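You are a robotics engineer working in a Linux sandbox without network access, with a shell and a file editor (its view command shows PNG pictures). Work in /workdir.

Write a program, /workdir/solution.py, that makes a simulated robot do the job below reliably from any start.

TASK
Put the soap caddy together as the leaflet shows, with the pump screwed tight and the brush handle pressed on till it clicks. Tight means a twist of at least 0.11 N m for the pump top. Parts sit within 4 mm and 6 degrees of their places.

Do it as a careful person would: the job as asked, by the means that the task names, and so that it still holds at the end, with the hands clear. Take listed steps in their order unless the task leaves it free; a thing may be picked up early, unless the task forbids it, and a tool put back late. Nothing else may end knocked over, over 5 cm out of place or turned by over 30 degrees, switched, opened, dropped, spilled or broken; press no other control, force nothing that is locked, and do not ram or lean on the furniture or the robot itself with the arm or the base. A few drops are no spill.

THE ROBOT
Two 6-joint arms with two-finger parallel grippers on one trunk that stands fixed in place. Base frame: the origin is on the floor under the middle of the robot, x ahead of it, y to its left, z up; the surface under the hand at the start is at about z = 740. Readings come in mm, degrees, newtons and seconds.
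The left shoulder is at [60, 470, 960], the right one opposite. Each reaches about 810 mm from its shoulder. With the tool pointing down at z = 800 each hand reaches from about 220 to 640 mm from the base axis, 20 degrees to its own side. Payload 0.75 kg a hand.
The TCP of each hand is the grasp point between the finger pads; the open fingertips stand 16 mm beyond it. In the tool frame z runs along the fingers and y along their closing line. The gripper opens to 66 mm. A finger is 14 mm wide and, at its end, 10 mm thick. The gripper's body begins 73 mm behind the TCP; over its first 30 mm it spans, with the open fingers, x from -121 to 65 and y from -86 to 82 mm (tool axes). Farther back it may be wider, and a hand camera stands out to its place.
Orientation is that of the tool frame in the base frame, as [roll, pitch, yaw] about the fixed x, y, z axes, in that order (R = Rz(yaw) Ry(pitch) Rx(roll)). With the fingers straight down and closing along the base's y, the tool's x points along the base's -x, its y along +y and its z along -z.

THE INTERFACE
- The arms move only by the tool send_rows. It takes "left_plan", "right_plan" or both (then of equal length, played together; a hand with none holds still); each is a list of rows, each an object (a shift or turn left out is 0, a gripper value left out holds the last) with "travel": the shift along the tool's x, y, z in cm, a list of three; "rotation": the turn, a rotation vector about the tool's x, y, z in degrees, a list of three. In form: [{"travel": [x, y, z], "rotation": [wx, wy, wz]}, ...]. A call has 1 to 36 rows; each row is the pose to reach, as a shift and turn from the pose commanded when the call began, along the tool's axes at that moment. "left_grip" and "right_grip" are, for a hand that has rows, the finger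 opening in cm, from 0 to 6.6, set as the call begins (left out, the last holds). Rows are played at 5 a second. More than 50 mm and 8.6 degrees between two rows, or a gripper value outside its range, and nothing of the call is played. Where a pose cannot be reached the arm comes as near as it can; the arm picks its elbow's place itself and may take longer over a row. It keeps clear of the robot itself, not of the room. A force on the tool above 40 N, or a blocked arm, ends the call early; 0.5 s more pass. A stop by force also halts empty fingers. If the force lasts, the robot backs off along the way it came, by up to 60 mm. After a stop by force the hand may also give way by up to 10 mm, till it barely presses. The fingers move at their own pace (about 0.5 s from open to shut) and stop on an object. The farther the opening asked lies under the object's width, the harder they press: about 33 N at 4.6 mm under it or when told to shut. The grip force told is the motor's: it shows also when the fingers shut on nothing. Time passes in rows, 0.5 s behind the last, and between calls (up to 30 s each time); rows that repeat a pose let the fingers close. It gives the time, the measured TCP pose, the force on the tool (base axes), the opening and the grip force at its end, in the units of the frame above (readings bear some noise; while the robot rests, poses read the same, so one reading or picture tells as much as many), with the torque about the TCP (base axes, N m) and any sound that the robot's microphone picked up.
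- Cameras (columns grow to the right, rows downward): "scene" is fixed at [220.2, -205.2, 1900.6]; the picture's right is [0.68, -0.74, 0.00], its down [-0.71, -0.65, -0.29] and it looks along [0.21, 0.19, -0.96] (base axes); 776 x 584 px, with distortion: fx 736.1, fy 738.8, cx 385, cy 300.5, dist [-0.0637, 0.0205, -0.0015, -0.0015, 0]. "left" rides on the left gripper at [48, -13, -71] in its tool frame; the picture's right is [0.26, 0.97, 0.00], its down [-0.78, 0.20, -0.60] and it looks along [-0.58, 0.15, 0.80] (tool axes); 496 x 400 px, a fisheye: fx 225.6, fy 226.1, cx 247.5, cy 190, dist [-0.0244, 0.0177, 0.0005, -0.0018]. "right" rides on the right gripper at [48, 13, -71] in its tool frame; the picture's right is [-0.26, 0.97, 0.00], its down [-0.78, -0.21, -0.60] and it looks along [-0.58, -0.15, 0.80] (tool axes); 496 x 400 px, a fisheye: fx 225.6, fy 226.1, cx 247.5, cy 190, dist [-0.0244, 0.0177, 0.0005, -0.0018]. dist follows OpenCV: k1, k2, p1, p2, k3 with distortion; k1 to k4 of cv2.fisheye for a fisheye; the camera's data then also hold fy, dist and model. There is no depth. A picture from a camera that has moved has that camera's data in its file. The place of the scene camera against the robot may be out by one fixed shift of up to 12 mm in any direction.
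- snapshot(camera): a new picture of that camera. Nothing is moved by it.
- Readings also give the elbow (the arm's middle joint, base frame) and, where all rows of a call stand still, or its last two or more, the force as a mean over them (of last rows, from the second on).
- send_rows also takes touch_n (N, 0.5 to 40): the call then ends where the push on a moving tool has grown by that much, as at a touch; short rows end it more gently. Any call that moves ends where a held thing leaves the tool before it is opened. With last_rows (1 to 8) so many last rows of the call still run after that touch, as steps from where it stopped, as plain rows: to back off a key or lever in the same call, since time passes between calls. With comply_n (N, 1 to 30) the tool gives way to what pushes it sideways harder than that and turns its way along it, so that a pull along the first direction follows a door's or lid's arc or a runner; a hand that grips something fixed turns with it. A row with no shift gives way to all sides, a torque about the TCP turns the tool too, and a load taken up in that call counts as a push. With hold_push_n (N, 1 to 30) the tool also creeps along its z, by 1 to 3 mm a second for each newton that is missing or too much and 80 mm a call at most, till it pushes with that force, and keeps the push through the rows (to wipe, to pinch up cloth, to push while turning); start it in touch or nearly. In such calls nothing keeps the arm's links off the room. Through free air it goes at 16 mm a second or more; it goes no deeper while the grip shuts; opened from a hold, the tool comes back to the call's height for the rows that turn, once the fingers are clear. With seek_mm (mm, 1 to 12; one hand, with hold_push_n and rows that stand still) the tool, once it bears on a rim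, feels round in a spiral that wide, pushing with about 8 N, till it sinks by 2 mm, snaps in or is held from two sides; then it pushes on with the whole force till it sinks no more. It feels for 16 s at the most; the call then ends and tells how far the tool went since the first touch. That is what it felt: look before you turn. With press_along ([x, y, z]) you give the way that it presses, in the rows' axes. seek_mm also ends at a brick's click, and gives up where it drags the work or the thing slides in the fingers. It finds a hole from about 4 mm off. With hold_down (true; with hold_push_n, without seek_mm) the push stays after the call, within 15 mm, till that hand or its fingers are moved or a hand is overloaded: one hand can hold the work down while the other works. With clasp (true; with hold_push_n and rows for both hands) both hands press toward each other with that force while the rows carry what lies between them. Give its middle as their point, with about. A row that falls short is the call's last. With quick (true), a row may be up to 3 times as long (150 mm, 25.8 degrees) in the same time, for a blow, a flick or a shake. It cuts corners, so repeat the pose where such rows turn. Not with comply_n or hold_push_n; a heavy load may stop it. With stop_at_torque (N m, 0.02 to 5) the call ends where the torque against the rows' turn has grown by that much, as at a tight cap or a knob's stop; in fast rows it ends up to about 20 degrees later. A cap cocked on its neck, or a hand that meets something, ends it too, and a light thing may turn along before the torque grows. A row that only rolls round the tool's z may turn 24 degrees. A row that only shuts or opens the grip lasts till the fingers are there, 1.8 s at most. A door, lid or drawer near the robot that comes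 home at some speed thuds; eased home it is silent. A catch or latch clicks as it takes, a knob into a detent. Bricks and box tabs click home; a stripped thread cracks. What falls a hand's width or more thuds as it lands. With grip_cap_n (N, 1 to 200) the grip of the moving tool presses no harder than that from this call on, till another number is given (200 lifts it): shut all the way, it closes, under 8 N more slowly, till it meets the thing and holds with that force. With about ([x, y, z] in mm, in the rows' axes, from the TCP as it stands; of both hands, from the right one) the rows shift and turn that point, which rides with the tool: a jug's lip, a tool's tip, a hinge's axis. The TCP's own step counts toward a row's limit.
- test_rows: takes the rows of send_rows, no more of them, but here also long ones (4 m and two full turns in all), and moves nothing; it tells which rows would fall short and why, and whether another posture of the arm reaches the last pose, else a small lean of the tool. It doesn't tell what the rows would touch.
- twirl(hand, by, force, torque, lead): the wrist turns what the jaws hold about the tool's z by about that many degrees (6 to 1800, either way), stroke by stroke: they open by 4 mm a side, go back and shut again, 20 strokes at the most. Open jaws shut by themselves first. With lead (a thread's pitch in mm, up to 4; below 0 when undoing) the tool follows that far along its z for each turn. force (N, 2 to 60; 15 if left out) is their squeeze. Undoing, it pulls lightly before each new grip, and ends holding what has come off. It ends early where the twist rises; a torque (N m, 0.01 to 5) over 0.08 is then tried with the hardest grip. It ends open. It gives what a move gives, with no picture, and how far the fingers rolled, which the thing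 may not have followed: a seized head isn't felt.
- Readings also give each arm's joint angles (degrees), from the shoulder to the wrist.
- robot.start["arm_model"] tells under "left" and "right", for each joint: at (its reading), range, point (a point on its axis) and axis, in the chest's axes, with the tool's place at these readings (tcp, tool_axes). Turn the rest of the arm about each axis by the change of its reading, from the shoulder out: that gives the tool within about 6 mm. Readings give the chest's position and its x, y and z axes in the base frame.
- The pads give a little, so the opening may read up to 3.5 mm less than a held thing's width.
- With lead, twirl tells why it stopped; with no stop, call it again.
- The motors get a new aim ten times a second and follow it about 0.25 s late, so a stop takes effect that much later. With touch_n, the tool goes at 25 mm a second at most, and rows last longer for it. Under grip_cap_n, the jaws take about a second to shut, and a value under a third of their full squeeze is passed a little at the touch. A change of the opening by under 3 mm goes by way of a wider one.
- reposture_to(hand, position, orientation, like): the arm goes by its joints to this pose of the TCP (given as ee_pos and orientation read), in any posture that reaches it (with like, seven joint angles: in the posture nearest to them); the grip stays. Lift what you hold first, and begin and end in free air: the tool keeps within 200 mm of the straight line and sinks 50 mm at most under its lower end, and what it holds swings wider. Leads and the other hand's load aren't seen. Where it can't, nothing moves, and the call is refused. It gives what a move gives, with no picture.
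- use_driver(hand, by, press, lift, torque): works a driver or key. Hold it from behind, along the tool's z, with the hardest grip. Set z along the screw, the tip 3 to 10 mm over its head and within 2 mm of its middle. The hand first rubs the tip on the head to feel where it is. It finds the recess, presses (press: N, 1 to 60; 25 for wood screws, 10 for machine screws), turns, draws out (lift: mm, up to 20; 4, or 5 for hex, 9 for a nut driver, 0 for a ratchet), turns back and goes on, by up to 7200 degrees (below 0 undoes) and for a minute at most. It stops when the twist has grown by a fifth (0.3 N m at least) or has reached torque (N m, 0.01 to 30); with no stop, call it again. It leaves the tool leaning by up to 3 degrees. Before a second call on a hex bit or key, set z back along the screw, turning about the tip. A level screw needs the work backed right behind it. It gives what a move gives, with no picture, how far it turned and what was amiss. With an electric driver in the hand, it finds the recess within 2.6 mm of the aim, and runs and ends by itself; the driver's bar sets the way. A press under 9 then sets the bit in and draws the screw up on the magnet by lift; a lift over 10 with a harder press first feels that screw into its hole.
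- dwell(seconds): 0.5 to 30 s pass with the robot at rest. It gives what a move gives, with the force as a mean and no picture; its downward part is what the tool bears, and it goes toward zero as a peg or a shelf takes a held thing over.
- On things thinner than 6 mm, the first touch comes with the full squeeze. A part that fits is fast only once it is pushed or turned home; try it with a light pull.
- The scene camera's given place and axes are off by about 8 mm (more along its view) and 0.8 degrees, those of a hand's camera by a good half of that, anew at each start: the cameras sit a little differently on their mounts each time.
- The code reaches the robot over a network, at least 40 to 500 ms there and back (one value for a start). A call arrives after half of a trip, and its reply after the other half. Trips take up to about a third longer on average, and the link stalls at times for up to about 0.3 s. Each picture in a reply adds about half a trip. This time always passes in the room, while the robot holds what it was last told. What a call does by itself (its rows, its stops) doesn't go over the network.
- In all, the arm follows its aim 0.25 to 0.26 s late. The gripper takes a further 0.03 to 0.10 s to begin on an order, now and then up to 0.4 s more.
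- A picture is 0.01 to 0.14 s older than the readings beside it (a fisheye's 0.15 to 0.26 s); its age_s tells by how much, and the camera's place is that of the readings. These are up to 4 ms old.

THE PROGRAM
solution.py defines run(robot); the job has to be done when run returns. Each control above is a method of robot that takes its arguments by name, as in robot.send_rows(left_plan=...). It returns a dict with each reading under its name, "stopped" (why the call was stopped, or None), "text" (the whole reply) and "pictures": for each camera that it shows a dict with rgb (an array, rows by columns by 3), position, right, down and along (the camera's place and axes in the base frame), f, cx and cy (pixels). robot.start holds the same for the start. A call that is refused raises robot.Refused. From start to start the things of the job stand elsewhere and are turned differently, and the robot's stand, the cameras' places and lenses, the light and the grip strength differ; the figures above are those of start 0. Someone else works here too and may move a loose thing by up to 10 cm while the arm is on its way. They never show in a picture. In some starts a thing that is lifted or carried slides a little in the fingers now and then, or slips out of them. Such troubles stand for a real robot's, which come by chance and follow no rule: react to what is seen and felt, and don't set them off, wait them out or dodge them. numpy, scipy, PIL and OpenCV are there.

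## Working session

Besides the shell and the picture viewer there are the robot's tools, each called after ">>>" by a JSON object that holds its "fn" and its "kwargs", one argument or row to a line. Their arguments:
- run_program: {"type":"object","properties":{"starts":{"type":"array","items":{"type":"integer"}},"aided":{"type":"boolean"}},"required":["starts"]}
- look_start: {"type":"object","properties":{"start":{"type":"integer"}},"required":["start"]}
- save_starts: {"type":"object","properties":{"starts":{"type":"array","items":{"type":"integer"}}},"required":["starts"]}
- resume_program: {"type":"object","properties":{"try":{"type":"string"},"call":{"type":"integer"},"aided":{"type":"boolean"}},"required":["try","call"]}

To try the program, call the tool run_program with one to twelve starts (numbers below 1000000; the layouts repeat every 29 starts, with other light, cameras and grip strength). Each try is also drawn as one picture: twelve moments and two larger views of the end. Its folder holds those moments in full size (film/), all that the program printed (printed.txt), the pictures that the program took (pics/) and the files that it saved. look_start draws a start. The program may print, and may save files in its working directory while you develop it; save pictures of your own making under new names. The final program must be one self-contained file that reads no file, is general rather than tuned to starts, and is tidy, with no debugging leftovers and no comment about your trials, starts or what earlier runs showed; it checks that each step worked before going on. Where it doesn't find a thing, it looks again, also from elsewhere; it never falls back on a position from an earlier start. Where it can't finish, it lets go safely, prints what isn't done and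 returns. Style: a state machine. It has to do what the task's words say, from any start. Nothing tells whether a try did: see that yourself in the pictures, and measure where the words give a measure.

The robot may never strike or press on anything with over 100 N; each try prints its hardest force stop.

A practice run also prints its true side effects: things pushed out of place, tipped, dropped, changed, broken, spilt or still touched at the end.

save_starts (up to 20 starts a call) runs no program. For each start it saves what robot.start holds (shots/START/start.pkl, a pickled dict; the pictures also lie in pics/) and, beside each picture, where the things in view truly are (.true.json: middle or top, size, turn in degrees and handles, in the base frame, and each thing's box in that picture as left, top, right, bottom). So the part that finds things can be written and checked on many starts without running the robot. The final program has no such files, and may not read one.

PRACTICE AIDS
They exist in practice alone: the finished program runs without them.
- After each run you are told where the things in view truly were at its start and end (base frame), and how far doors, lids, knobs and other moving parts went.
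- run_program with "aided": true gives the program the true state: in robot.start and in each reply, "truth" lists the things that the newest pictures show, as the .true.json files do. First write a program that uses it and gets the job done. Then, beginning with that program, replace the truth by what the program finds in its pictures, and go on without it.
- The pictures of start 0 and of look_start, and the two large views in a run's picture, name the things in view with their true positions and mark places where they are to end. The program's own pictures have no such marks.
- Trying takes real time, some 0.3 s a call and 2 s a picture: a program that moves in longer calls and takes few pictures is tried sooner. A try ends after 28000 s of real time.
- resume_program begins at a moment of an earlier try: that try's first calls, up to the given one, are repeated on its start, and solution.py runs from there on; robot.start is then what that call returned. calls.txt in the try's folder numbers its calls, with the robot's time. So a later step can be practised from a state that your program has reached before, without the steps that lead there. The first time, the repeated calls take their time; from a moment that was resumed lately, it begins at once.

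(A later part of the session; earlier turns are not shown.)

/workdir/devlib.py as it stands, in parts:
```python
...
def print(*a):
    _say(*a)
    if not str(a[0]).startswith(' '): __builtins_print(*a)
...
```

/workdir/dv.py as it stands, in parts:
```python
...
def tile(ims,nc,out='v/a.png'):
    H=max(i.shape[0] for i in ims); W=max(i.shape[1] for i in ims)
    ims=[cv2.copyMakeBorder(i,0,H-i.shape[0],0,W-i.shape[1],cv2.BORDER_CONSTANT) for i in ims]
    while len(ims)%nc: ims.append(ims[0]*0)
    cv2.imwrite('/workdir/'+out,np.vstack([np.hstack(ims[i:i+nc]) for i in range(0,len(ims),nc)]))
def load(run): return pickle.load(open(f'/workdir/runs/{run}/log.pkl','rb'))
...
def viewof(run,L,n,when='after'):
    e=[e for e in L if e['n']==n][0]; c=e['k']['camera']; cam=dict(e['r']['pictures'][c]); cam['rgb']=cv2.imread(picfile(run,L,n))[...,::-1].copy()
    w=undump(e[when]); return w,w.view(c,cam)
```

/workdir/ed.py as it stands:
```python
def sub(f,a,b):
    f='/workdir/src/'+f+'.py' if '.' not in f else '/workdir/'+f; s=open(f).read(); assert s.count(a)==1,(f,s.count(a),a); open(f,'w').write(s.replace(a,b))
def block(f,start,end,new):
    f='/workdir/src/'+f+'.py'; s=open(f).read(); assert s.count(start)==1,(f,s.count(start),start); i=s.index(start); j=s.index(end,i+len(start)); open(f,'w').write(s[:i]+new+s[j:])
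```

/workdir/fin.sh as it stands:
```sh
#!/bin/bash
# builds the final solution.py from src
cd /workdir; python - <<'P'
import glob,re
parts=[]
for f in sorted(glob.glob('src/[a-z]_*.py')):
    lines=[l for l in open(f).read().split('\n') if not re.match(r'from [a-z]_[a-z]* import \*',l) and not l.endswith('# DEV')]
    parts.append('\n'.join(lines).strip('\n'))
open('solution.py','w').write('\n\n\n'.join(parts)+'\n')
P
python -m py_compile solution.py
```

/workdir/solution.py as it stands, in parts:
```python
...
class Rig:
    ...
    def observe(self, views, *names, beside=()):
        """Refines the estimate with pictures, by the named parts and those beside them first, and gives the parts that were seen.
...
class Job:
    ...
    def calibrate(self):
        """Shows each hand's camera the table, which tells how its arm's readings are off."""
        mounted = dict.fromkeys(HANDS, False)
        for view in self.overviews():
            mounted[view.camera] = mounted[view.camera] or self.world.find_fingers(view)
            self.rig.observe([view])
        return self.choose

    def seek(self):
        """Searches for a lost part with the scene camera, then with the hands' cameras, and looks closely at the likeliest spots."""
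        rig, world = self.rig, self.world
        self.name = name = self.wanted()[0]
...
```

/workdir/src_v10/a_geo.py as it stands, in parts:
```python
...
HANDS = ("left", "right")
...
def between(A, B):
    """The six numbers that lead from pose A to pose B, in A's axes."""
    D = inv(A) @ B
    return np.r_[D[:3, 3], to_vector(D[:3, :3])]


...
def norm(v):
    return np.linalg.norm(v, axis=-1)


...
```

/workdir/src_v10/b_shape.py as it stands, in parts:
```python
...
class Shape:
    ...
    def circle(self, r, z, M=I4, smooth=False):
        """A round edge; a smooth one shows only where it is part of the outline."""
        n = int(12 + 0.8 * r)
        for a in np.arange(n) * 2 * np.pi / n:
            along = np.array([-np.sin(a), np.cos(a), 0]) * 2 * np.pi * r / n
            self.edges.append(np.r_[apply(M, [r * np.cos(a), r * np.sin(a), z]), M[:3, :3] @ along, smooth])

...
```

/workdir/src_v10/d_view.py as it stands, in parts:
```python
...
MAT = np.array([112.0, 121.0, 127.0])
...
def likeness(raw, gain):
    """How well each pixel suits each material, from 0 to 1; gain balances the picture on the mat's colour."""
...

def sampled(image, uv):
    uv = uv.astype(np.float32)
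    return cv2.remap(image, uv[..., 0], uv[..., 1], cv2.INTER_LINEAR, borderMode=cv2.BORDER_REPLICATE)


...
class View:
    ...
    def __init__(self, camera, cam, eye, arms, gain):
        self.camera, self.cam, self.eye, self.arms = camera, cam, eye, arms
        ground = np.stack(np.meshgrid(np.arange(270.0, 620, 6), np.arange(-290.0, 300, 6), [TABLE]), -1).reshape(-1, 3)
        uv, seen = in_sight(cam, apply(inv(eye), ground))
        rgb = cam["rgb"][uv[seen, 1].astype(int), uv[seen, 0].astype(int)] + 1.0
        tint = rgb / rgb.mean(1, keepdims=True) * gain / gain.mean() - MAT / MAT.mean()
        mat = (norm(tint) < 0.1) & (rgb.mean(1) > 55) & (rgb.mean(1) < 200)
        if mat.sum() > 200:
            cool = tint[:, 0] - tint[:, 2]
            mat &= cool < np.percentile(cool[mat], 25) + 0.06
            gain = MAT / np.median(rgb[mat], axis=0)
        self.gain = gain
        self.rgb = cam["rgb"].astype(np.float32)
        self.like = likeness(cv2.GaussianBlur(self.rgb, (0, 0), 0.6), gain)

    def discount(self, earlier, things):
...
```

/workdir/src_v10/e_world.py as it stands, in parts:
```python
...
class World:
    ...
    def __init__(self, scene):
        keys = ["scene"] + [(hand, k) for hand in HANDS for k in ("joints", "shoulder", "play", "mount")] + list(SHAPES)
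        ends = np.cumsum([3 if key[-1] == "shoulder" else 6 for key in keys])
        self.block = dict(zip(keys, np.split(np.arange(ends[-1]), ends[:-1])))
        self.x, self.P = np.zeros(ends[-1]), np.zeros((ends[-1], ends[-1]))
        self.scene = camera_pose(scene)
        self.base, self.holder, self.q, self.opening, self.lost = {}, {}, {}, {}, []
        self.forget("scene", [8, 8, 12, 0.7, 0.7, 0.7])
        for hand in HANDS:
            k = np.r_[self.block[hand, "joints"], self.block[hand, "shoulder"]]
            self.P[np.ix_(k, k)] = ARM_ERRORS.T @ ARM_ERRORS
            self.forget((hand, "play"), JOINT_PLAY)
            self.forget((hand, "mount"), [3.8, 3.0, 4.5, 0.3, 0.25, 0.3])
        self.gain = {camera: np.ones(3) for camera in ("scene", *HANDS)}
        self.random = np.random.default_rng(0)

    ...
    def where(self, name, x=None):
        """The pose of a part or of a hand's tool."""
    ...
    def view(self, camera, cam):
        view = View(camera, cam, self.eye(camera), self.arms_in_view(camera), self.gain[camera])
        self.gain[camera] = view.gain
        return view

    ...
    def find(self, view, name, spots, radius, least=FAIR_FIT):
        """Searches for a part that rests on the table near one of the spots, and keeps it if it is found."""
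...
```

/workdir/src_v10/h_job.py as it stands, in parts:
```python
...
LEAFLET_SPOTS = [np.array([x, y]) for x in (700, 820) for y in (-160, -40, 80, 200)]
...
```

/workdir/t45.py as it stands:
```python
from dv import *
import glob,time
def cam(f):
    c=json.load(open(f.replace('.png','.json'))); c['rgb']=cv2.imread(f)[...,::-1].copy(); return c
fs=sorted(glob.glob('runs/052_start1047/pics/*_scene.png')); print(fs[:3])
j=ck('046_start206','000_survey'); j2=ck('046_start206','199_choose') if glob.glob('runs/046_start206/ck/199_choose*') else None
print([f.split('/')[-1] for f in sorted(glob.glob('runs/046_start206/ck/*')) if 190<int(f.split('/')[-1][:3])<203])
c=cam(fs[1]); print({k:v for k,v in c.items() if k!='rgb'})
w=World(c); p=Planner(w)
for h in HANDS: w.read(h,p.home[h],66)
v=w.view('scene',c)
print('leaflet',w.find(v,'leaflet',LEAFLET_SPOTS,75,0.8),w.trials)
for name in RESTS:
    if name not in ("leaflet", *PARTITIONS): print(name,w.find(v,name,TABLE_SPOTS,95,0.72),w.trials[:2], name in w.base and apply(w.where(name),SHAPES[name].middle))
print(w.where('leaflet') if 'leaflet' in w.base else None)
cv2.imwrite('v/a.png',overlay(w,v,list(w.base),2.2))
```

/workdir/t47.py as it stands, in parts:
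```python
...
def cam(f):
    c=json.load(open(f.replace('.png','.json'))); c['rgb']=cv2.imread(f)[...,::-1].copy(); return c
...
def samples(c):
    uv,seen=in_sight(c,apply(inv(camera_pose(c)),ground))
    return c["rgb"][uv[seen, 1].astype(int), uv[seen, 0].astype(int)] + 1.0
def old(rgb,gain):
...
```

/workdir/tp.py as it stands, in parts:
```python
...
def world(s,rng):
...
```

View /workdir/v/a.png

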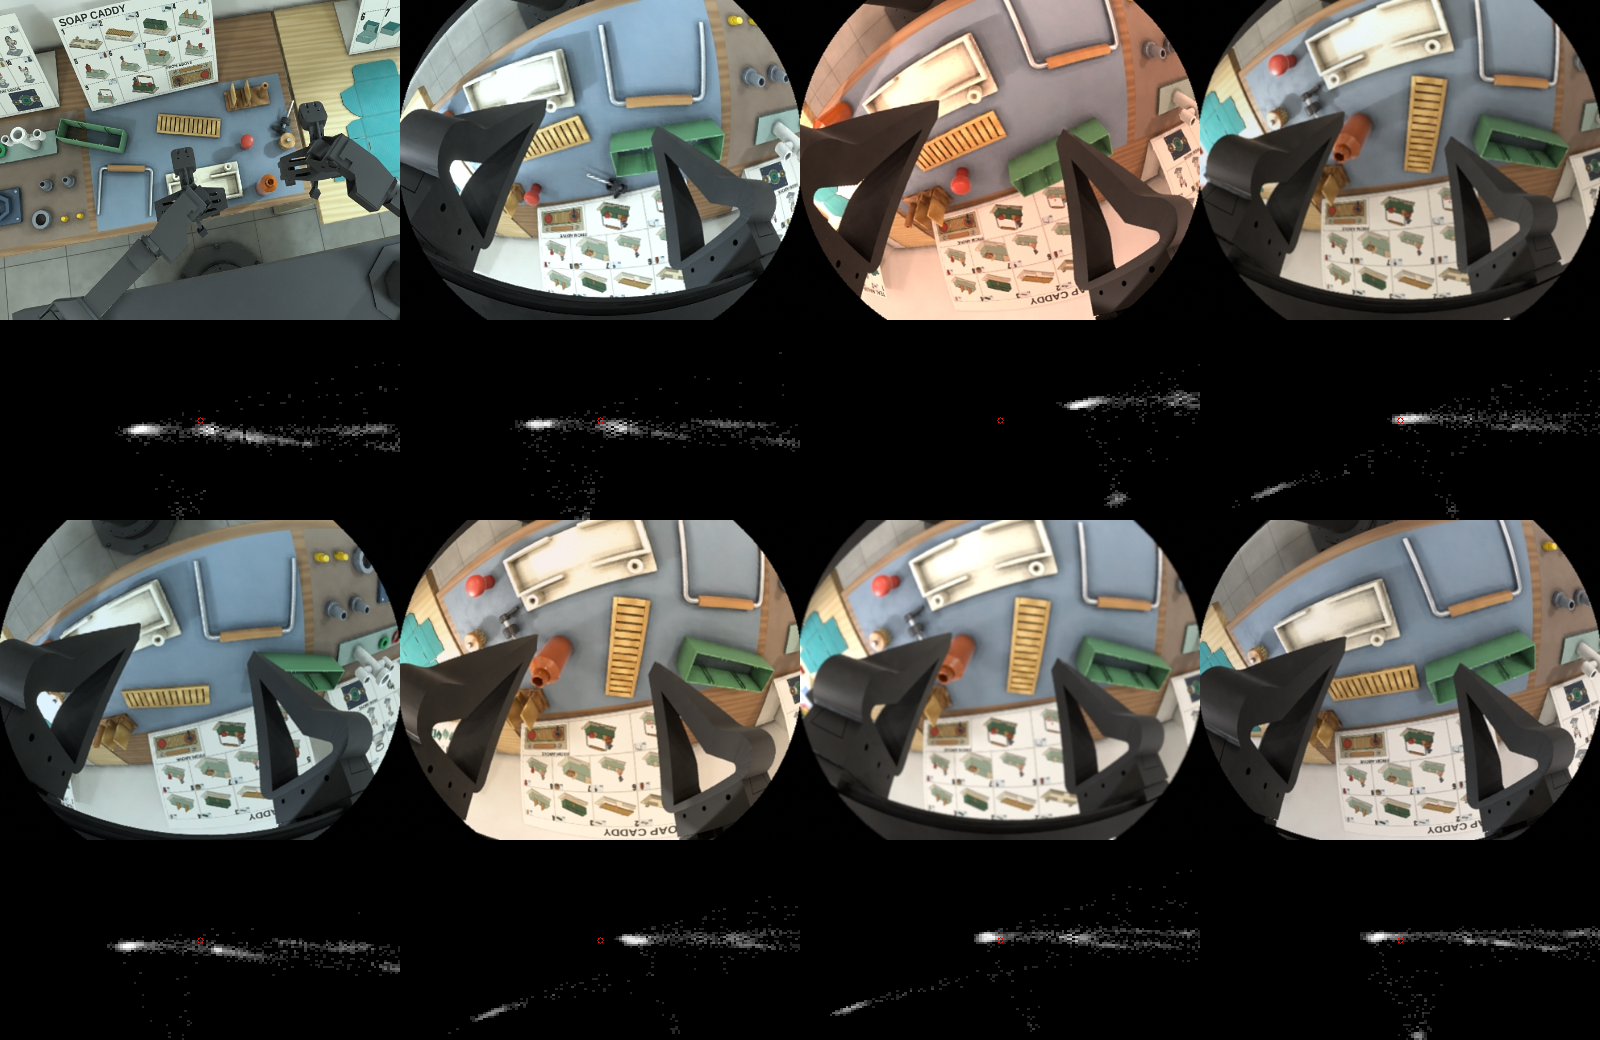

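```bash
cd /workdir && export OMP_NUM_THREADS=1 OPENBLAS_NUM_THREADS=1 && cat > t49.py <<'E'
from t47 import *
def first(rgb,info=None):
    rgb=rgb[(rgb.mean(1) > 55) & (rgb.mean(1) < 200)]
    if len(rgb)<200: return np.ones(3)
    tint=rgb/rgb.mean(1,keepdims=True)
    alike=norm(tint[::10,None]-tint)<0.04
    crowd=alike.sum(1)
    k=np.argmin(np.where(crowd>0.6*crowd.max(),tint[::10,0]-tint[::10,2],9))
    if info is not None:
        far=norm(tint[::10]-tint[::10][k])>0.15; cooler=(tint[::10,0]-tint[::10,2])<(tint[::10,0]-tint[::10,2])[k]
        near=norm(tint[::10]-tint[::10][k])<0.06
        info+= [crowd[far&cooler].max(initial=0)/crowd.max(), crowd[far&~cooler].max(initial=0)/crowd[near].max()]
    return MAT/np.median(rgb[alike[k]],axis=0)
if __name__=='__main__':
  for camera in ('scene','left','right'):
    fs=[]
    for d in sorted(glob.glob('runs/*_start*/')):
        f=[f for f in sorted(glob.glob(d+f'pics/*_{camera}.png')) if '/000_' not in f]
        if f and int(f[0].split('/')[-1].split('_')[0])<(20 if camera=='right' else 14): fs.append(f[0])
    if camera=='scene': fs+=sorted(glob.glob('shots/*/pics/000_scene.png'))
    rows=[]
    for f in fs:
        try: rgb=samples(cam(f))
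        except Exception as e: continue
        i=[]
        g,n=old(rgb,np.ones(3)); g3,n3=old(rgb,old(rgb,old(rgb,g)[0])[0]); h,m=old(rgb,first(rgb,i))
        rows.append((float(np.abs(np.log(h/g3)).max()),f,g,n,g3,n3,h,m,i or [0,0]))
    print(camera,len(rows),'min share',min(r[7] for r in rows), 'old min', min(r[5] for r in rows))
    for r in sorted(rows,key=lambda r:-r[0])[:8]: print('  ',round(r[0],3),r[1],r[2],round(r[3],2),r[4],round(r[5],2),r[6],round(r[7],2))
    print('  ratio range',np.percentile([r[6][0]/r[6][2] for r in rows],[0,5,50,95,100]))
    print('  rival cooler',np.sort([r[8][0] for r in rows])[-5:],'warmer',np.sort([r[8][1] for r in rows])[-5:])
E
python t49.py
```

```text
scene 217 min share 0.29772299263824686 old min 0.09809964047252183
   0.634 shots/107/pics/000_scene.png [1.56 1.51 1.59] 0.22 [1.58 1.53 1.61] 0.24 [1.03 0.89 0.85] 0.44
   0.18 runs/052_start1047/pics/004_scene.png [0.95 0.88 0.88] 0.1 [1.01 0.94 0.93] 0.1 [1.14 0.91 0.77] 0.5
   0.02 shots/125/pics/000_scene.png [1.14 1.17 1.26] 0.37 [1.17 1.2  1.28] 0.41 [1.15 1.19 1.26] 0.4
   0.01 shots/8/pics/000_scene.png [1.14 1.08 1.04] 0.52 [1.13 1.06 1.02] 0.41 [1.12 1.05 1.02] 0.4
   0.009 shots/120/pics/000_scene.png [0.98 1.   1.03] 0.43 [0.99 1.   1.03] 0.44 [0.98 1.   1.03] 0.43
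   0.009 runs/048_start1019/pics/004_scene.png [1.11 1.09 1.11] 0.54 [1.11 1.08 1.11] 0.54 [1.11 1.08 1.1 ] 0.54
   0.008 shots/4/pics/000_scene.png [0.95 0.95 0.95] 0.46 [0.95 0.95 0.95] 0.46 [0.94 0.94 0.94] 0.46
   0.008 runs/040_start31/pics/004_scene.png [1.   1.   0.99] 0.52 [1.   1.   0.99] 0.52 [1.   0.99 0.99] 0.51
  ratio range [0.87 0.91 1.02 1.12 1.48]
  rival cooler [0.01 0.01 0.01 0.03 0.04] warmer [0.54 0.57 0.64 0.67 0.69]
left 117 min share 0.21486013986013985 old min 0.0
   0.873 runs/040_start174/pics/007_left.png [1.72 1.7  1.76] 0.2 [1.75 1.73 1.79] 0.2 [0.9  0.8  0.75] 0.29
   0.312 runs/052_start1051/pics/007_left.png [1. 1. 1.] 0.0 [1. 1. 1.] 0.0 [0.73 0.88 0.93] 0.33
   0.145 runs/039_start165/pics/007_left.png [0.9  0.89 0.94] 0.14 [0.9  0.89 0.94] 0.15 [1.01 0.88 0.81] 0.32
   0.008 runs/043_start192/pics/007_left.png [1.01 1.   1.03] 0.42 [1.01 1.   1.03] 0.42 [1.01 0.99 1.03] 0.42
   0.007 runs/040_start124/pics/007_left.png [0.91 0.9  0.89] 0.29 [0.91 0.9  0.89] 0.28 [0.91 0.9  0.89] 0.27
   0.004 runs/044_start207/pics/007_left.png [1.01 1.   1.02] 0.33 [1.01 1.   1.02] 0.33 [1.01 1.   1.01] 0.33
   0.004 runs/039_start167/pics/007_left.png [0.92 0.94 0.98] 0.35 [0.93 0.94 0.98] 0.37 [0.93 0.95 0.98] 0.37
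   0.004 runs/045_start195/pics/007_left.png [0.93 0.95 0.95] 0.34 [0.93 0.95 0.95] 0.34 [0.93 0.94 0.95] 0.34
  ratio range [0.79 0.89 1.02 1.1  1.24]
  rival cooler [0.03 0.04 0.13 0.14 0.16] warmer [0.76 0.92 0.94 1.12 1.42]
right 117 min share 0.2076627011896431 old min 0.0
   0.8 runs/052_start1050/pics/017_right.png [0.81 0.8  0.8 ] 0.2 [0.81 0.8  0.8 ] 0.2 [1.44 1.57 1.79] 0.39
   0.237 runs/037_start127/pics/017_right.png [1. 1. 1.] 0.0 [1. 1. 1.] 0.0 [0.79 0.91 0.95] 0.3
   0.016 runs/047_start1001/pics/017_right.png [0.98 0.95 0.96] 0.59 [0.97 0.95 0.95] 0.53 [0.97 0.93 0.93] 0.42
   0.012 runs/044_start207/pics/017_right.png [1.4  1.33 1.3 ] 0.38 [1.37 1.3  1.27] 0.37 [1.38 1.32 1.28] 0.37
   0.012 runs/043_start192/pics/017_right.png [0.83 0.8  0.79] 0.44 [0.81 0.78 0.78] 0.35 [0.81 0.77 0.77] 0.34
   0.009 runs/039_start161/pics/018_right.png [0.97 0.98 0.96] 0.4 [0.98 0.98 0.96] 0.4 [0.97 0.98 0.96] 0.4
   0.009 runs/052_start1057/pics/017_right.png [1.09 1.05 1.03] 0.5 [1.08 1.04 1.02] 0.44 [1.08 1.03 1.01] 0.35
   0.008 runs/048_start1010/pics/017_right.png [0.93 0.97 0.98] 0.28 [0.95 1.01 1.01] 0.34 [0.95 1.   1.01] 0.34
  ratio range [0.8  0.89 1.03 1.16 1.24]
  rival cooler [0.01 0.01 0.01 0.02 0.55] warmer [1.15 1.16 1.16 1.24 1.49]
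```

```bash
cd /workdir && export OMP_NUM_THREADS=1 OPENBLAS_NUM_THREADS=1 && cat > t48.py <<'E'
from t49 import *
rows=[]
for d in sorted(glob.glob('runs/*_start*/')):
    f=[f for f in sorted(glob.glob(d+f'pics/*_right.png')) if '/000_' not in f]
    if f and int(f[0].split('/')[-1].split('_')[0])<20:
        i=[]; first(samples(cam(f[0])),i); rows.append((i[0] if i else 0,f[0]))
fs=['runs/052_start1050/pics/017_right.png','runs/037_start127/pics/017_right.png',max(rows)[1],'runs/052_start1050/pics/020_right.png']; print(fs)
ims=[]
for f in fs:
    c=cam(f); rgb=samples(c); g=np.ones(3); o=[]
    ok=(rgb.mean(1)>55)&(rgb.mean(1)<200)
    t=rgb/rgb.mean(1,keepdims=True)-MAT/MAT.mean()
    H=np.histogram2d((t[:,0]-t[:,2])[ok],(t[:,1])[ok],[150,100],[[-.6,.6],[-.25,.25]])[0]
    H=cv2.resize(np.clip(np.log1p(H.T)*55,0,255).astype(np.uint8),(400,200),interpolation=cv2.INTER_NEAREST)
    H=cv2.cvtColor(H,cv2.COLOR_GRAY2BGR); cv2.circle(H,(200,100),3,(0,0,255))
    ims.append(np.vstack([cv2.resize(c['rgb'][...,::-1],(400,320)),H]))
    print(f,first(rgb),MAT/first(rgb))
tile(ims,4)
E
python t48.py
```

```text
['runs/052_start1050/pics/017_right.png', 'runs/037_start127/pics/017_right.png', 'runs/052_start1050/pics/017_right.png', 'runs/052_start1050/pics/020_right.png']
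runs/052_start1050/pics/017_right.png [1.45 1.59 1.81] [77. 76. 70.]
runs/037_start127/pics/017_right.png [0.77 0.88 0.93] [145. 137. 137.]
runs/052_start1050/pics/017_right.png [1.45 1.59 1.81] [77. 76. 70.]
runs/052_start1050/pics/020_right.png [0.81 0.8  0.81] [139. 151. 157.]
```

View /workdir/v/a.png

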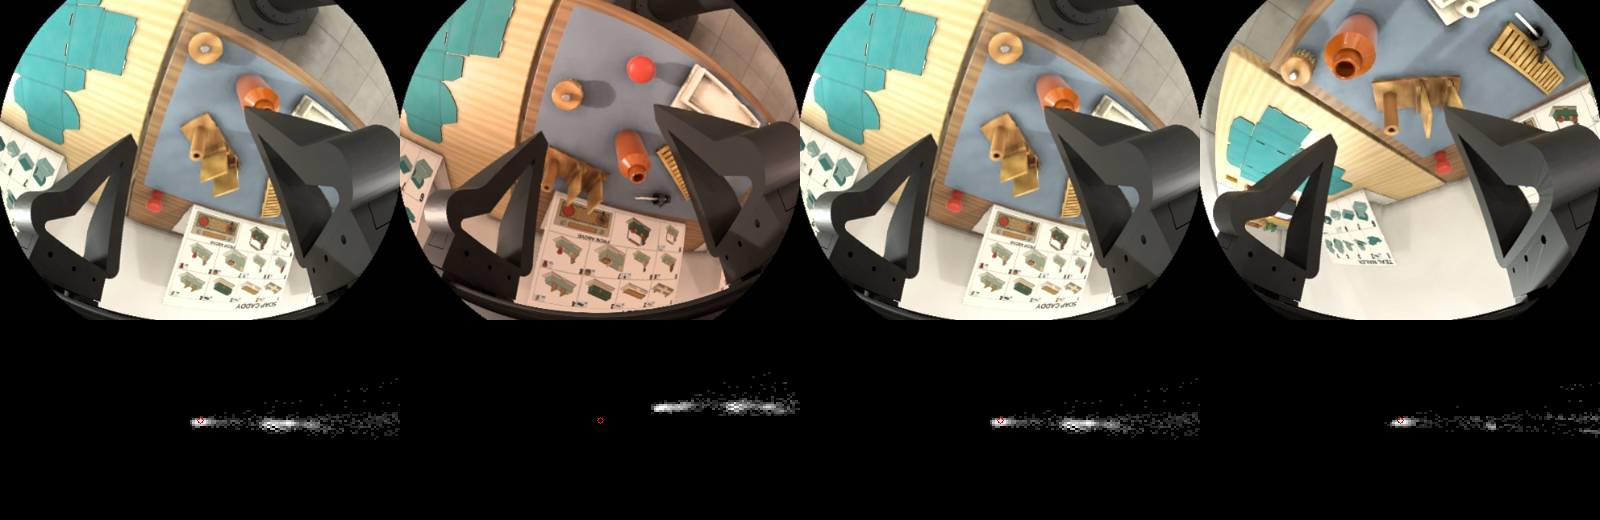

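```bash
cd /workdir && export OMP_NUM_THREADS=1 OPENBLAS_NUM_THREADS=1 && python - <<'E'
from ed import *
sub('d_view','''def sampled(image, uv):''','''def mat_gain(rgb, gain):
    """The gains that balance colours from all over the table on the mat, given those of the camera's last picture or None.

    In a first picture the mat is the coolest of the common colours; after that it is what looks as it did before.
    """
    rgb = rgb[(rgb.mean(1) > 55) & (rgb.mean(1) < 200)]
    tint = rgb / rgb.mean(1, keepdims=True)
    if gain is None and len(rgb) > 200:
        alike = norm(tint[::10, None] - tint) < 0.04
        common = alike @ rgb.mean(1)
        gain = MAT / np.median(rgb[alike[np.argmin(np.where(common > 0.45 * common.max(), tint[::10, 0] - tint[::10, 2], np.inf))]], axis=0)
    if gain is None:
        return None
    tint = tint * gain / gain.mean() - MAT / MAT.mean()
    mat, warmth = norm(tint) < 0.1, tint[:, 0] - tint[:, 2]
    if mat.sum() <= 200:
        return gain
    return MAT / np.median(rgb[mat & (warmth < np.percentile(warmth[mat], 25) + 0.06)], axis=0)


def sampled(image, uv):''')
sub('d_view','''        rgb = cam["rgb"][uv[seen, 1].astype(int), uv[seen, 0].astype(int)] + 1.0
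        tint = rgb / rgb.mean(1, keepdims=True) * gain / gain.mean() - MAT / MAT.mean()
        mat = (norm(tint) < 0.1) & (rgb.mean(1) > 55) & (rgb.mean(1) < 200)
        if mat.sum() > 200:
            cool = tint[:, 0] - tint[:, 2]
            mat &= cool < np.percentile(cool[mat], 25) + 0.06
            gain = MAT / np.median(rgb[mat], axis=0)
        self.gain = gain
        self.rgb = cam["rgb"].astype(np.float32)
        self.like = likeness(cv2.GaussianBlur(self.rgb, (0, 0), 0.6), gain)
''','''        self.balance = mat_gain(cam["rgb"][uv[seen, 1].astype(int), uv[seen, 0].astype(int)] + 1.0, gain)
        self.gain = np.ones(3) if self.balance is None else self.balance
        self.rgb = cam["rgb"].astype(np.float32)
        self.like = likeness(cv2.GaussianBlur(self.rgb, (0, 0), 0.6), self.gain)
''')
sub('e_world','''self.gain = {camera: np.ones(3) for camera in ("scene", *HANDS)}''','''self.gain = dict.fromkeys(("scene", *HANDS))''')
sub('e_world','''self.gain[camera] = view.gain''','''self.gain[camera] = view.balance''')
E
cat > t50.py <<'E'
from t47 import *
# whole sequences of pictures: new against old balance
runs=sorted(glob.glob('runs/*_start*/'))
worst=[]; ratio=[]
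for d in runs:
  for camera in ('scene','left','right'):
    fs=[f for f in sorted(glob.glob(d+f'pics/*_{camera}.png')) if '/000_' not in f][:3]
    if not fs or int(fs[0].split('/')[-1].split('_')[0])>=(20 if camera=='right' else 14): continue
    g=np.ones(3); h=None
    for i,f in enumerate(fs):
        rgb=samples(cam(f)); g,n=old(rgb,g); h=mat_gain(rgb,h)
        if h is None: print('none',f); continue
        m=old(rgb,h)[1]
        worst.append((float(np.abs(np.log(g/h)).max()),f,g,n,h,m))
for f in sorted(glob.glob('shots/*/pics/000_scene.png')):
    rgb=samples(cam(f)); g,n=old(rgb,np.ones(3)); h=mat_gain(rgb,None); worst.append((float(np.abs(np.log(g/h)).max()),f,g,n,h,old(rgb,h)[1]))
print(len(worst))
for r in sorted(worst,key=lambda r:-r[0])[:26]: print(round(r[0],3),r[1],r[2],round(r[3],2),r[4],round(r[5],2))
E
python t50.py; python t45.py | tail -12
```

```text
frame True [(np.float64(1.7427646203010378), np.float64(0.9323041720359623)), (np.float64(1.2755696190670531), np.float64(0.7208546413258118))] [551.45 302.57 769.99]
grid True [(np.float64(1.9241829368997734), np.float64(0.9994037601877374)), (np.float64(1.0590296500381884), np.float64(0.6096018963512836))] [548.37  78.95 744.  ]
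stand True [(np.float64(1.768188790785599), np.float64(0.9801460070484166)), (np.float64(1.5811715336627747), np.float64(0.9788338156528259))] [ 623.36 -122.2   781.  ]
bottle True [(np.float64(1.6584832141401797), np.float64(0.9291179845335514)), (np.float64(0.7049310457115698), np.float64(0.4297731172447729))] [ 476.77 -107.6   795.  ]
handle True [(np.float64(1.8458694555157806), np.float64(0.9166394807690765)), (np.float64(0.646817327058552), np.float64(0.399058178580044))] [ 512.66 -206.11  767.5 ]
head True [(np.float64(1.749273442687772), np.float64(0.9952368969342931)), (np.float64(0.7020976058935022), np.float64(0.4759448282216883))] [ 389.33 -146.98  761.  ]
rail True [(np.float64(1.788373267461802), np.float64(0.9957561848659768)), (np.float64(1.036882200781608), np.float64(0.5899761408012157))] [376.42 317.22 746.67]
pump True [(np.float64(1.6195240794977952), np.float64(0.9800490319094469)), (np.float64(1.4137019570976748), np.float64(0.8765974100739016))] [ 658.48 -206.64  759.94]
[[ -0.02   1.     0.02 684.94]
 [ -1.    -0.02  -0.   113.45]
 [ -0.    -0.02   1.   743.77]
 [  0.     0.     0.     1.  ]]
Traceback (most recent call last):
  File "/workdir/t50.py", line 11, in <module>
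    rgb=samples(cam(f)); g,n=old(rgb,g); h=mat_gain(rgb,h)
                ~~~^^^
  File "/workdir/t47.py", line 4, in cam
    c=json.load(open(f.replace('.png','.json'))); c['rgb']=cv2.imread(f)[...,::-1].copy(); return c
                ~~~~^^^^^^^^^^^^^^^^^^^^^^^^^^^
FileNotFoundError: [Errno 2] No such file or directory: 'runs/032_start86/pics/004_scene.json'
```

```bash
cd /workdir && export OMP_NUM_THREADS=1 OPENBLAS_NUM_THREADS=1 && sed -i "s/if '\/000_' not in f\]\[:3\]/if '\/000_' not in f and __import__('os').path.exists(f.replace('.png','.json'))][:3]/" t50.py && python t50.py; sed -n 225,291p src/g_arm.py; ls runs/048_start1019/ck | head -5; ls runs/048_start1019
```

```text
1152
0.859 runs/040_start174/pics/007_left.png [1.72 1.7  1.76] 0.2 [0.9  0.8  0.75] 0.29
0.707 runs/040_start174/pics/010_left.png [1.72 1.7  1.76] 0.06 [1.06 0.94 0.87] 0.61
0.7 runs/037_start86/pics/017_right.png [1.9  1.81 1.81] 0.21 [1.11 0.98 0.9 ] 0.38
0.687 runs/037_start124/pics/017_right.png [1.51 1.46 1.48] 0.38 [0.91 0.8  0.74] 0.3
0.687 runs/040_start124/pics/017_right.png [1.51 1.46 1.48] 0.38 [0.92 0.81 0.74] 0.29
0.681 runs/038_start124/pics/017_right.png [1.51 1.46 1.48] 0.38 [0.92 0.81 0.75] 0.3
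0.622 shots/107/pics/000_scene.png [1.56 1.51 1.59] 0.22 [1.03 0.89 0.85] 0.44
0.422 runs/040_start174/pics/013_left.png [1.19 1.17 1.14] 0.1 [0.9  0.8  0.75] 0.34
0.35 runs/037_start127/pics/020_right.png [1. 1. 1.] 0.0 [0.7  0.81 0.84] 0.51
0.326 runs/038_start124/pics/020_right.png [1.1  1.03 1.  ] 0.24 [0.88 0.78 0.72] 0.4
0.326 runs/040_start124/pics/020_right.png [1.1  1.03 1.  ] 0.24 [0.88 0.78 0.72] 0.41
0.324 runs/037_start124/pics/020_right.png [1.1  1.02 0.99] 0.23 [0.88 0.78 0.72] 0.41
0.312 runs/052_start1051/pics/007_left.png [1. 1. 1.] 0.0 [0.73 0.88 0.93] 0.33
0.308 runs/048_start1027/pics/004_scene.png [1.04 1.03 0.93] 0.13 [0.81 0.77 0.69] 0.43
0.251 runs/052_start1051/pics/013_left.png [1. 1. 1.] 0.0 [0.78 0.93 0.99] 0.45
0.245 runs/052_start1047/pics/046_scene.png [1.11 1.02 1.01] 0.1 [1.17 0.93 0.79] 0.5
0.244 runs/037_start127/pics/023_right.png [1. 1. 1.] 0.0 [0.78 0.9  0.93] 0.43
0.237 runs/037_start127/pics/017_right.png [1. 1. 1.] 0.0 [0.79 0.91 0.95] 0.3
0.209 runs/041_start179/pics/004_scene.png [1.4  1.3  1.23] 0.2 [1.17 1.06 1.  ] 0.56
0.206 runs/052_start1047/pics/026_scene.png [1.09 0.98 0.97] 0.1 [1.17 0.92 0.79] 0.5
0.195 runs/043_start194/pics/004_scene.png [1.33 1.22 1.19] 0.25 [1.14 1.03 0.98] 0.51
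0.195 runs/044_start194/pics/004_scene.png [1.33 1.22 1.19] 0.25 [1.14 1.03 0.98] 0.5
0.186 runs/052_start1047/pics/004_scene.png [0.95 0.88 0.88] 0.1 [1.14 0.91 0.77] 0.5
0.185 runs/039_start165/pics/010_left.png [0.73 0.72 0.77] 0.13 [0.88 0.76 0.71] 0.58
0.174 runs/037_start86/pics/020_right.png [1.47 1.34 1.27] 0.26 [1.3  1.15 1.07] 0.62
0.173 runs/052_start1051/pics/017_right.png [1.3  1.23 1.14] 0.34 [1.12 1.04 0.96] 0.33
    def withdraw(self, hand, opening, distance=STANDOFF):
        """Opens the fingers and draws them straight back, as far as the arm goes."""
        self.relax(hand)
        self.fingers(hand, opening)
        ends = [backed(self.world.where(hand), f * distance) for f in (1, 0.75, 0.5, 0.25)]
        ends = [M for M in ends if self.within_reach(hand, M) is not None]
        if ends:
            self.line(hand, min(ends, key=lambda M: strain(inverse(hand, M)) == np.inf), 8)

    def relax(self, hand):
        """Lets an arm stop pushing."""
        self.play(hand, np.array([self.world.joints(hand)]), touching=True)

    def fingers(self, hand, opening, **options):
        self.send(hand, [self.command[hand]], **{f"{hand}_grip": float(min(opening, WIDE)) / 10}, **options)
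        return self.world.opening[hand]

    def views(self, *cameras):
        pictures = [self.robot.snapshot(camera=camera)["pictures"][camera] for camera in cameras]
        return [self.world.view(camera, cam) for camera, cam in zip(cameras, pictures)]

    def observe(self, views, *names, beside=()):
        """Refines the estimate with pictures, by the named parts and those beside them first, and gives the parts that were seen.

        A named part that should show but doesn't fit is searched for; if that fails and nothing on it is seen either, it is lost.
        """
        world = self.world
        seen, fits = world.look_all(views, (*beside, *names))
        for name in names:
            shares = fits.get(name)
            if shares and (min(shares) < SURE_FIT if world.holder[name] in (*HANDS, "bottle") else name not in seen):
                if not world.regain(views, name) and seen.isdisjoint(world.riders(name)):
                    world.lost.append(name)
                    raise Trouble(f"the {name} isn't where it should be")
                seen.add(name)
        if "pump" in names and world.holder["pump"] == "bottle":
            world.aim_nozzle(views)
        return seen

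    def look(self, cameras, *names, beside=()):
        return self.observe(self.views(*cameras), *names, beside=beside)

    def take_viewpoint(self, hand, subjects, point, keep_off, shun):
        """Takes a hand to the best viewpoint that it has a clear way to, and adds it to shun. Gives whether there was one."""
        for _ in range(3):
            q = self.planner.viewpoint(hand, subjects, point, keep_off, shun)
            if q is None:
                break
            shun.append(q)
            way = self.planner.route(hand, q, WIDE)
            if way:
                self.follow(hand, way, WIDE)
                return True
        return False

    def look_around(self, name, M, shun):
        """Pictures of a part at a pose by the free hands, from postures unlike those in shun."""
        middle, cameras, keep_off = apply(M, SHAPES[name].middle), [], [(SHAPES[name], M)]
        near, far = sorted(HANDS, key=lambda hand: norm(SHOULDER[hand] - middle))
        if not self.world.held(far):
            self.make_room(far)
        for hand in (near, far):
            if not self.world.held(hand) and self.take_viewpoint(hand, keep_off[-1:], middle, keep_off, shun):
                cameras.append(hand)
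            if hand in cameras or self.world.held(hand):
                keep_off = self.planner.moving(hand, self.world.joints(hand)) + keep_off
        return self.views(*cameras)
000_survey.pkl
003_calibrate.pkl
017_choose.pkl
018_approach.pkl
024_grip.pkl
calls.txt
ck
film
film.png
first_view.pkl
log.pkl
pics
printed.txt
solution.py
trace.txt
```

```bash
cd /workdir && export OMP_NUM_THREADS=1 OPENBLAS_NUM_THREADS=1 && cat > t51.py <<'E'
from dv import *
import glob,os
for d in sorted(glob.glob('runs/048_start*'))[:7]:
    run=d.split('/')[1]; L=load(run)
    sn=[e for e in L if e['name']=='snapshot' and e['k']['camera'] in HANDS][:6]
    o=[]
    for e in sn:
        try: w,v=viewof(run,L,e['n'])
        except Exception as x: o.append(str(x)[:30]); continue
        true=w.where('leaflet'); del w.base['leaflet'], w.holder['leaflet']
        t=time.process_time(); ok=w.find(v,'leaflet',LEAFLET_SPOTS,75,0.8)
        o.append((ok,[round(float(a),2) for a in w.trials[0]] if w.trials else None, between(true,w.where('leaflet')).round(0).tolist() if ok else None, round(time.process_time()-t,1)))
    print(run); [print('   ',a) for a in o]
E
python t51.py
```

```text
Traceback (most recent call last):
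  File "/workdir/t51.py", line 5, in <module>
    sn=[e for e in L if e['name']=='snapshot' and e['k']['camera'] in HANDS][:6]
                        ~^^^^^^^^
TypeError: string indices must be integers, not 'str'
```

```bash
cd /workdir && export OMP_NUM_THREADS=1 OPENBLAS_NUM_THREADS=1 && python - <<'E'
from dv import *
import glob
for d in ['048_start1019','046_start206','044_start194','040_start174']:
    try: L=load(d)
    except Exception as e: print(d,e); continue
    print(d,type(L),len(L), list(L)[:5] if isinstance(L,dict) else [type(x) for x in L[:3]], [ (x if isinstance(x,str) else list(x)) for x in list(L)[:2]])
E
cat devlib.py | head -120
```

```text
048_start1019 <class 'dict'> 2 ['start', 'log'] ['start', 'log']
046_start206 <class 'dict'> 2 ['start', 'log'] ['start', 'log']
044_start194 <class 'dict'> 2 ['start', 'log'] ['start', 'log']
040_start174 <class 'dict'> 2 ['start', 'log'] ['start', 'log']

# ======== development harness
import pickle as _pickle, time as _time, os as _os, io as _io, json as _json, traceback as _tb
np.set_printoptions(precision=1,suppress=True,linewidth=200)
_NAME={'bamboo grid':'grid','brush handle':'handle','brush head':'head','caddy frame':'frame','cloth rail':'rail','drip dish':'dish','parts stand':'stand','pump top':'pump','soap bottle':'bottle','bamboo partition':'partition'}
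class _P(_pickle.Pickler):
    def persistent_id(s,o):
        if isinstance(o,type) and globals().get(o.__name__) is o and o.__name__!='Rotation': return o.__name__
        if isinstance(o,Recorder): return '_robot'
        if isinstance(o,View): return 'view:'+_keep(o)
class _U(_pickle.Unpickler):
    def persistent_load(s,n):
        if n.startswith('view:'): v=View.__new__(View); v.__dict__=_undump(open(n[5:],'rb').read()); return v
        return globals().get(n)
def _keep(v):
    if not hasattr(v,'file'): v.file=_os.path.abspath('first_view.pkl'); open(v.file,'wb').write(_dump(v.__dict__))
    return v.file
def _dump(o): f=_io.BytesIO(); _P(f).dump(o); return f.getvalue()
def _undump(b): return _U(_io.BytesIO(b)).load()
def _light(r):
    r=dict(r); r['pictures']={c:{k:v for k,v in p.items() if k!='rgb'} for c,p in r.get('pictures',{}).items()}; return r
class Recorder:
    def __init__(s,robot):
        s._r=robot; s.start=robot.start; s.Refused=robot.Refused; s.log=[]; s.n=0; s.truth={}; s.spent={}
    def __getattr__(s,name):
        f=getattr(s._r,name)
        def g(**k):
            s.n+=1
            t=_time.time()
            try: r=f(**k); s.spent[name]=s.spent.get(name,0)+_time.time()-t
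            except s.Refused as e:
                s.log.append(dict(n=s.n,name=name,k=k,r=None,err=str(e))); raise
            s.log.append(dict(n=s.n,name=name,k=k,r=_light(r)))
            if name=='snapshot': s.rgb=r['pictures'][k['camera']]['rgb']
            return r
        return g
def _hook(job):
    look=World.look; W=job.world
    def l(self,view,first=()):
        before=_dump(self); t=_time.time(); seen=look(self,view,first); e=next(e for e in _robot.log[::-1] if e['name']=='snapshot' and e['k']['camera']==view.camera)
        e.update(before=before,after=_dump(self),first=first,notes=self.notes)
        _say(f'   look {e["n"]} {view.camera} {_time.time()-t:.1f}s '+' '.join(n.replace('partition ','p') for n in self.notes)); return seen
    World.look=l
def _say(*a):
    with open('trace.txt','a') as f: __builtins_print(*a,file=f)
import builtins as _b
__builtins_print=_b.print
def print(*a):
    _say(*a)
    if not str(a[0]).startswith(' '): __builtins_print(*a)
def run(robot):
    global _robot
    _robot=Recorder(robot); cfg=_json.load(open('/workdir/dev.json')); t0=_time.time(); _os.makedirs('ck',exist_ok=True)
    if cfg.get('resume'):
        job,state,_robot.n=_undump(open(cfg['resume'],'rb').read()); state=cfg.get('state') or state; job.rig.take(robot.start); job.planner.home={h:job.planner.parking(h) for h in HANDS}; job.world.lost=cfg.get('lost',job.world.lost)
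    else: job,state=Job(_robot),cfg.get('state','survey')
    job.todo=cfg.get('todo',job.todo)
    if cfg.get('only'):
        stock=Job.take_stock
        def only(self): stock(self); self.todo=[n for n in self.todo if n in cfg['only']]
        Job.take_stock=only
    _hook(job)
    def wrap(name):
        f=getattr(Job,name)
        def g(self):
            self.rig.reading=_light(self.rig.reading); self.planner.note=self.world.last=None
            open(f'ck/{_robot.n:03d}_{name}.pkl','wb').write(_dump((self,name,_robot.n)))
            _say(f'{_robot.n} {name} {self.name} t={self.rig.reading["time_s"]:.0f} real={_time.time()-t0:.0f}'+(f' {self.leg.hand} cost {self.leg.cost:.1f} z {self.leg.grip.tool[:3,2]} at {self.leg.grip.tool[:3,3]} w {self.leg.grip.width} to {self.leg.place.holder} {bool(self.leg.then)}' if name=='approach' else ''))
            if [name,self.todo[0] if self.todo else None]==cfg.get('until'): return None
            return f(self)
        g.__name__=name; setattr(Job,name,g)
    for n in STATES: wrap(n)
    try: job.run(globals()[state](job) if state.startswith('exp') else getattr(job,state))
    except Exception: __builtins_print(_tb.format_exc()[-300:]); _say(_tb.format_exc())
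    finally: job.rig.reading=_light(job.rig.reading); job.planner.note=job.world.last=None; open(f'ck/{_robot.n:03d}_zend.pkl','wb').write(_dump((job,'choose',_robot.n))); _pickle.dump(dict(start=_light(robot.start),log=_robot.log),open('log.pkl','wb')); __builtins_print('calls',_robot.n,'real',round(_time.time()-t0),{k:round(v) for k,v in _robot.spent.items()},_time.strftime('%X'),'MB',__import__('resource').getrusage(0).ru_maxrss//1024,'cpu',round(_time.process_time()))
STATES=[n for n,f in vars(Job).items() if callable(f) and f.__code__.co_argcount==1 and f.__code__.co_firstlineno>=Job.survey.__code__.co_firstlineno and n not in('first_roll','askew')]
```

```bash
cd /workdir && export OMP_NUM_THREADS=1 OPENBLAS_NUM_THREADS=1 && sed -i "s/L=load(run)/L=load(run)['log']/" t51.py && timeout 200 python t51.py
```

```text
(no output)
```

```bash
cd /workdir && export OMP_NUM_THREADS=1 OPENBLAS_NUM_THREADS=1 && sed -i "s/\[:7\]:/[:1]:/; s/print(run); \[print('   ',a) for a in o\]/pass/; s/^        o.append((ok/        print(flush=True,end=''); print((ok/" t51.py && timeout 50 python -u t51.py
```

```text
(True, [1.11, 0.9], [6.0, 12.0, 0.0, -0.0, -0.0, -0.0], 7.7)
(False, [0.69, 0.43], None, 8.5)
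(False, None, None, 6.2)
(False, None, None, 6.6)
(False, [0.57, 0.32], None, 6.1)
(False, None, None, 5.4)
```

```bash
cd /workdir && export OMP_NUM_THREADS=1 OPENBLAS_NUM_THREADS=1 && python - <<'E'
from ed import *
sub('h_job','''            self.rig.observe([view])
        return self.choose

    def seek''','''            self.rig.observe([view])
            if "leaflet" not in self.world.base:
                self.world.find(view, "leaflet", LEAFLET_SPOTS, 75, 0.8)
        return self.choose

    def seek''')
sub('d_view','''    if gain is None and len(rgb) > 200:
        alike = norm(tint[::10, None] - tint) < 0.04
        common = alike @ rgb.mean(1)
        gain = MAT / np.median(rgb[alike[np.argmin(np.where(common > 0.45 * common.max(), tint[::10, 0] - tint[::10, 2], np.inf))]], axis=0)
    if gain is None:
        return None
''','''    if len(rgb) <= 200:
        return gain
    if gain is None:
        alike = norm(tint[::10, None] - tint) < 0.04
        common = alike @ rgb.mean(1)
        coolest = np.argmin(np.where(common > 0.45 * common.max(), tint[::10, 0] - tint[::10, 2], np.inf))
        gain = MAT / np.median(rgb[alike[coolest]], axis=0)
''')
E
./fin.sh; cp solution.py final_v3.py; rm -rf src_v11; cp -r src src_v11; diff final_v2.py final_v3.py; python -c "
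import solution,numpy as np
print(solution.mat_gain(np.zeros((0,3)),None), solution.mat_gain(np.zeros((0,3)),np.ones(3)))
r=np.random.default_rng(0).normal([90,120,150],3,(3000,3)); print(solution.mat_gain(r,None), solution.mat_gain(r,np.ones(3)))"; python t45.py | tail -15 | cut -c1-60
```

```text
550a551,571
> def mat_gain(rgb, gain):
>     """The gains that balance colours from all over the table on the mat, given those of the camera's last picture or None.
> 
>     In a first picture the mat is the coolest of the common colours; after that it is what looks as it did before.
>     """
>     rgb = rgb[(rgb.mean(1) > 55) & (rgb.mean(1) < 200)]
>     tint = rgb / rgb.mean(1, keepdims=True)
>     if len(rgb) <= 200:
>         return gain
>     if gain is None:
>         alike = norm(tint[::10, None] - tint) < 0.04
>         common = alike @ rgb.mean(1)
>         coolest = np.argmin(np.where(common > 0.45 * common.max(), tint[::10, 0] - tint[::10, 2], np.inf))
>         gain = MAT / np.median(rgb[alike[coolest]], axis=0)
>     tint = tint * gain / gain.mean() - MAT / MAT.mean()
>     mat, warmth = norm(tint) < 0.1, tint[:, 0] - tint[:, 2]
>     if mat.sum() <= 200:
>         return gain
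>     return MAT / np.median(rgb[mat & (warmth < np.percentile(warmth[mat], 25) + 0.06)], axis=0)
> 
> 
660,667c681,682
<         rgb = cam["rgb"][uv[seen, 1].astype(int), uv[seen, 0].astype(int)] + 1.0
<         tint = rgb / rgb.mean(1, keepdims=True) * gain / gain.mean() - MAT / MAT.mean()
<         mat = (norm(tint) < 0.1) & (rgb.mean(1) > 55) & (rgb.mean(1) < 200)
<         if mat.sum() > 200:
<             cool = tint[:, 0] - tint[:, 2]
<             mat &= cool < np.percentile(cool[mat], 25) + 0.06
<             gain = MAT / np.median(rgb[mat], axis=0)
<         self.gain = gain
---
>         self.balance = mat_gain(cam["rgb"][uv[seen, 1].astype(int), uv[seen, 0].astype(int)] + 1.0, gain)
>         self.gain = np.ones(3) if self.balance is None else self.balance
669c684
<         self.like = likeness(cv2.GaussianBlur(self.rgb, (0, 0), 0.6), gain)
---
>         self.like = likeness(cv2.GaussianBlur(self.rgb, (0, 0), 0.6), self.gain)
840c855
<         self.gain = {camera: np.ones(3) for camera in ("scene", *HANDS)}
---
>         self.gain = dict.fromkeys(("scene", *HANDS))
1010c1025
<         self.gain[camera] = view.gain
---
>         self.gain[camera] = view.balance
2361a2377,2378
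>             if "leaflet" not in self.world.base:
>                 self.world.find(view, "leaflet", LEAFLET_SPOTS, 75, 0.8)
None [1. 1. 1.]
[1.25448197 1.00883911 0.84352805] [1. 1. 1.]
{'position': [236.0, -29.6, 1780.3], 'right': [0.1191, -0.99
leaflet True [(np.float64(1.3551924132161735), np.float64(0.
dish True [(np.float64(1.9193521107798177), np.float64(0.975
frame True [(np.float64(1.7427646203010378), np.float64(0.93
grid True [(np.float64(1.9241829368997734), np.float64(0.999
stand True [(np.float64(1.768188790785599), np.float64(0.980
bottle True [(np.float64(1.6584832141401797), np.float64(0.9
handle True [(np.float64(1.8458694555157806), np.float64(0.9
head True [(np.float64(1.749273442687772), np.float64(0.9952
rail True [(np.float64(1.788373267461802), np.float64(0.9957
pump True [(np.float64(1.6195240794977952), np.float64(0.980
[[ -0.02   1.     0.02 684.94]
 [ -1.    -0.02  -0.   113.45]
 [ -0.    -0.02   1.   743.77]
 [  0.     0.     0.     1.  ]]
```

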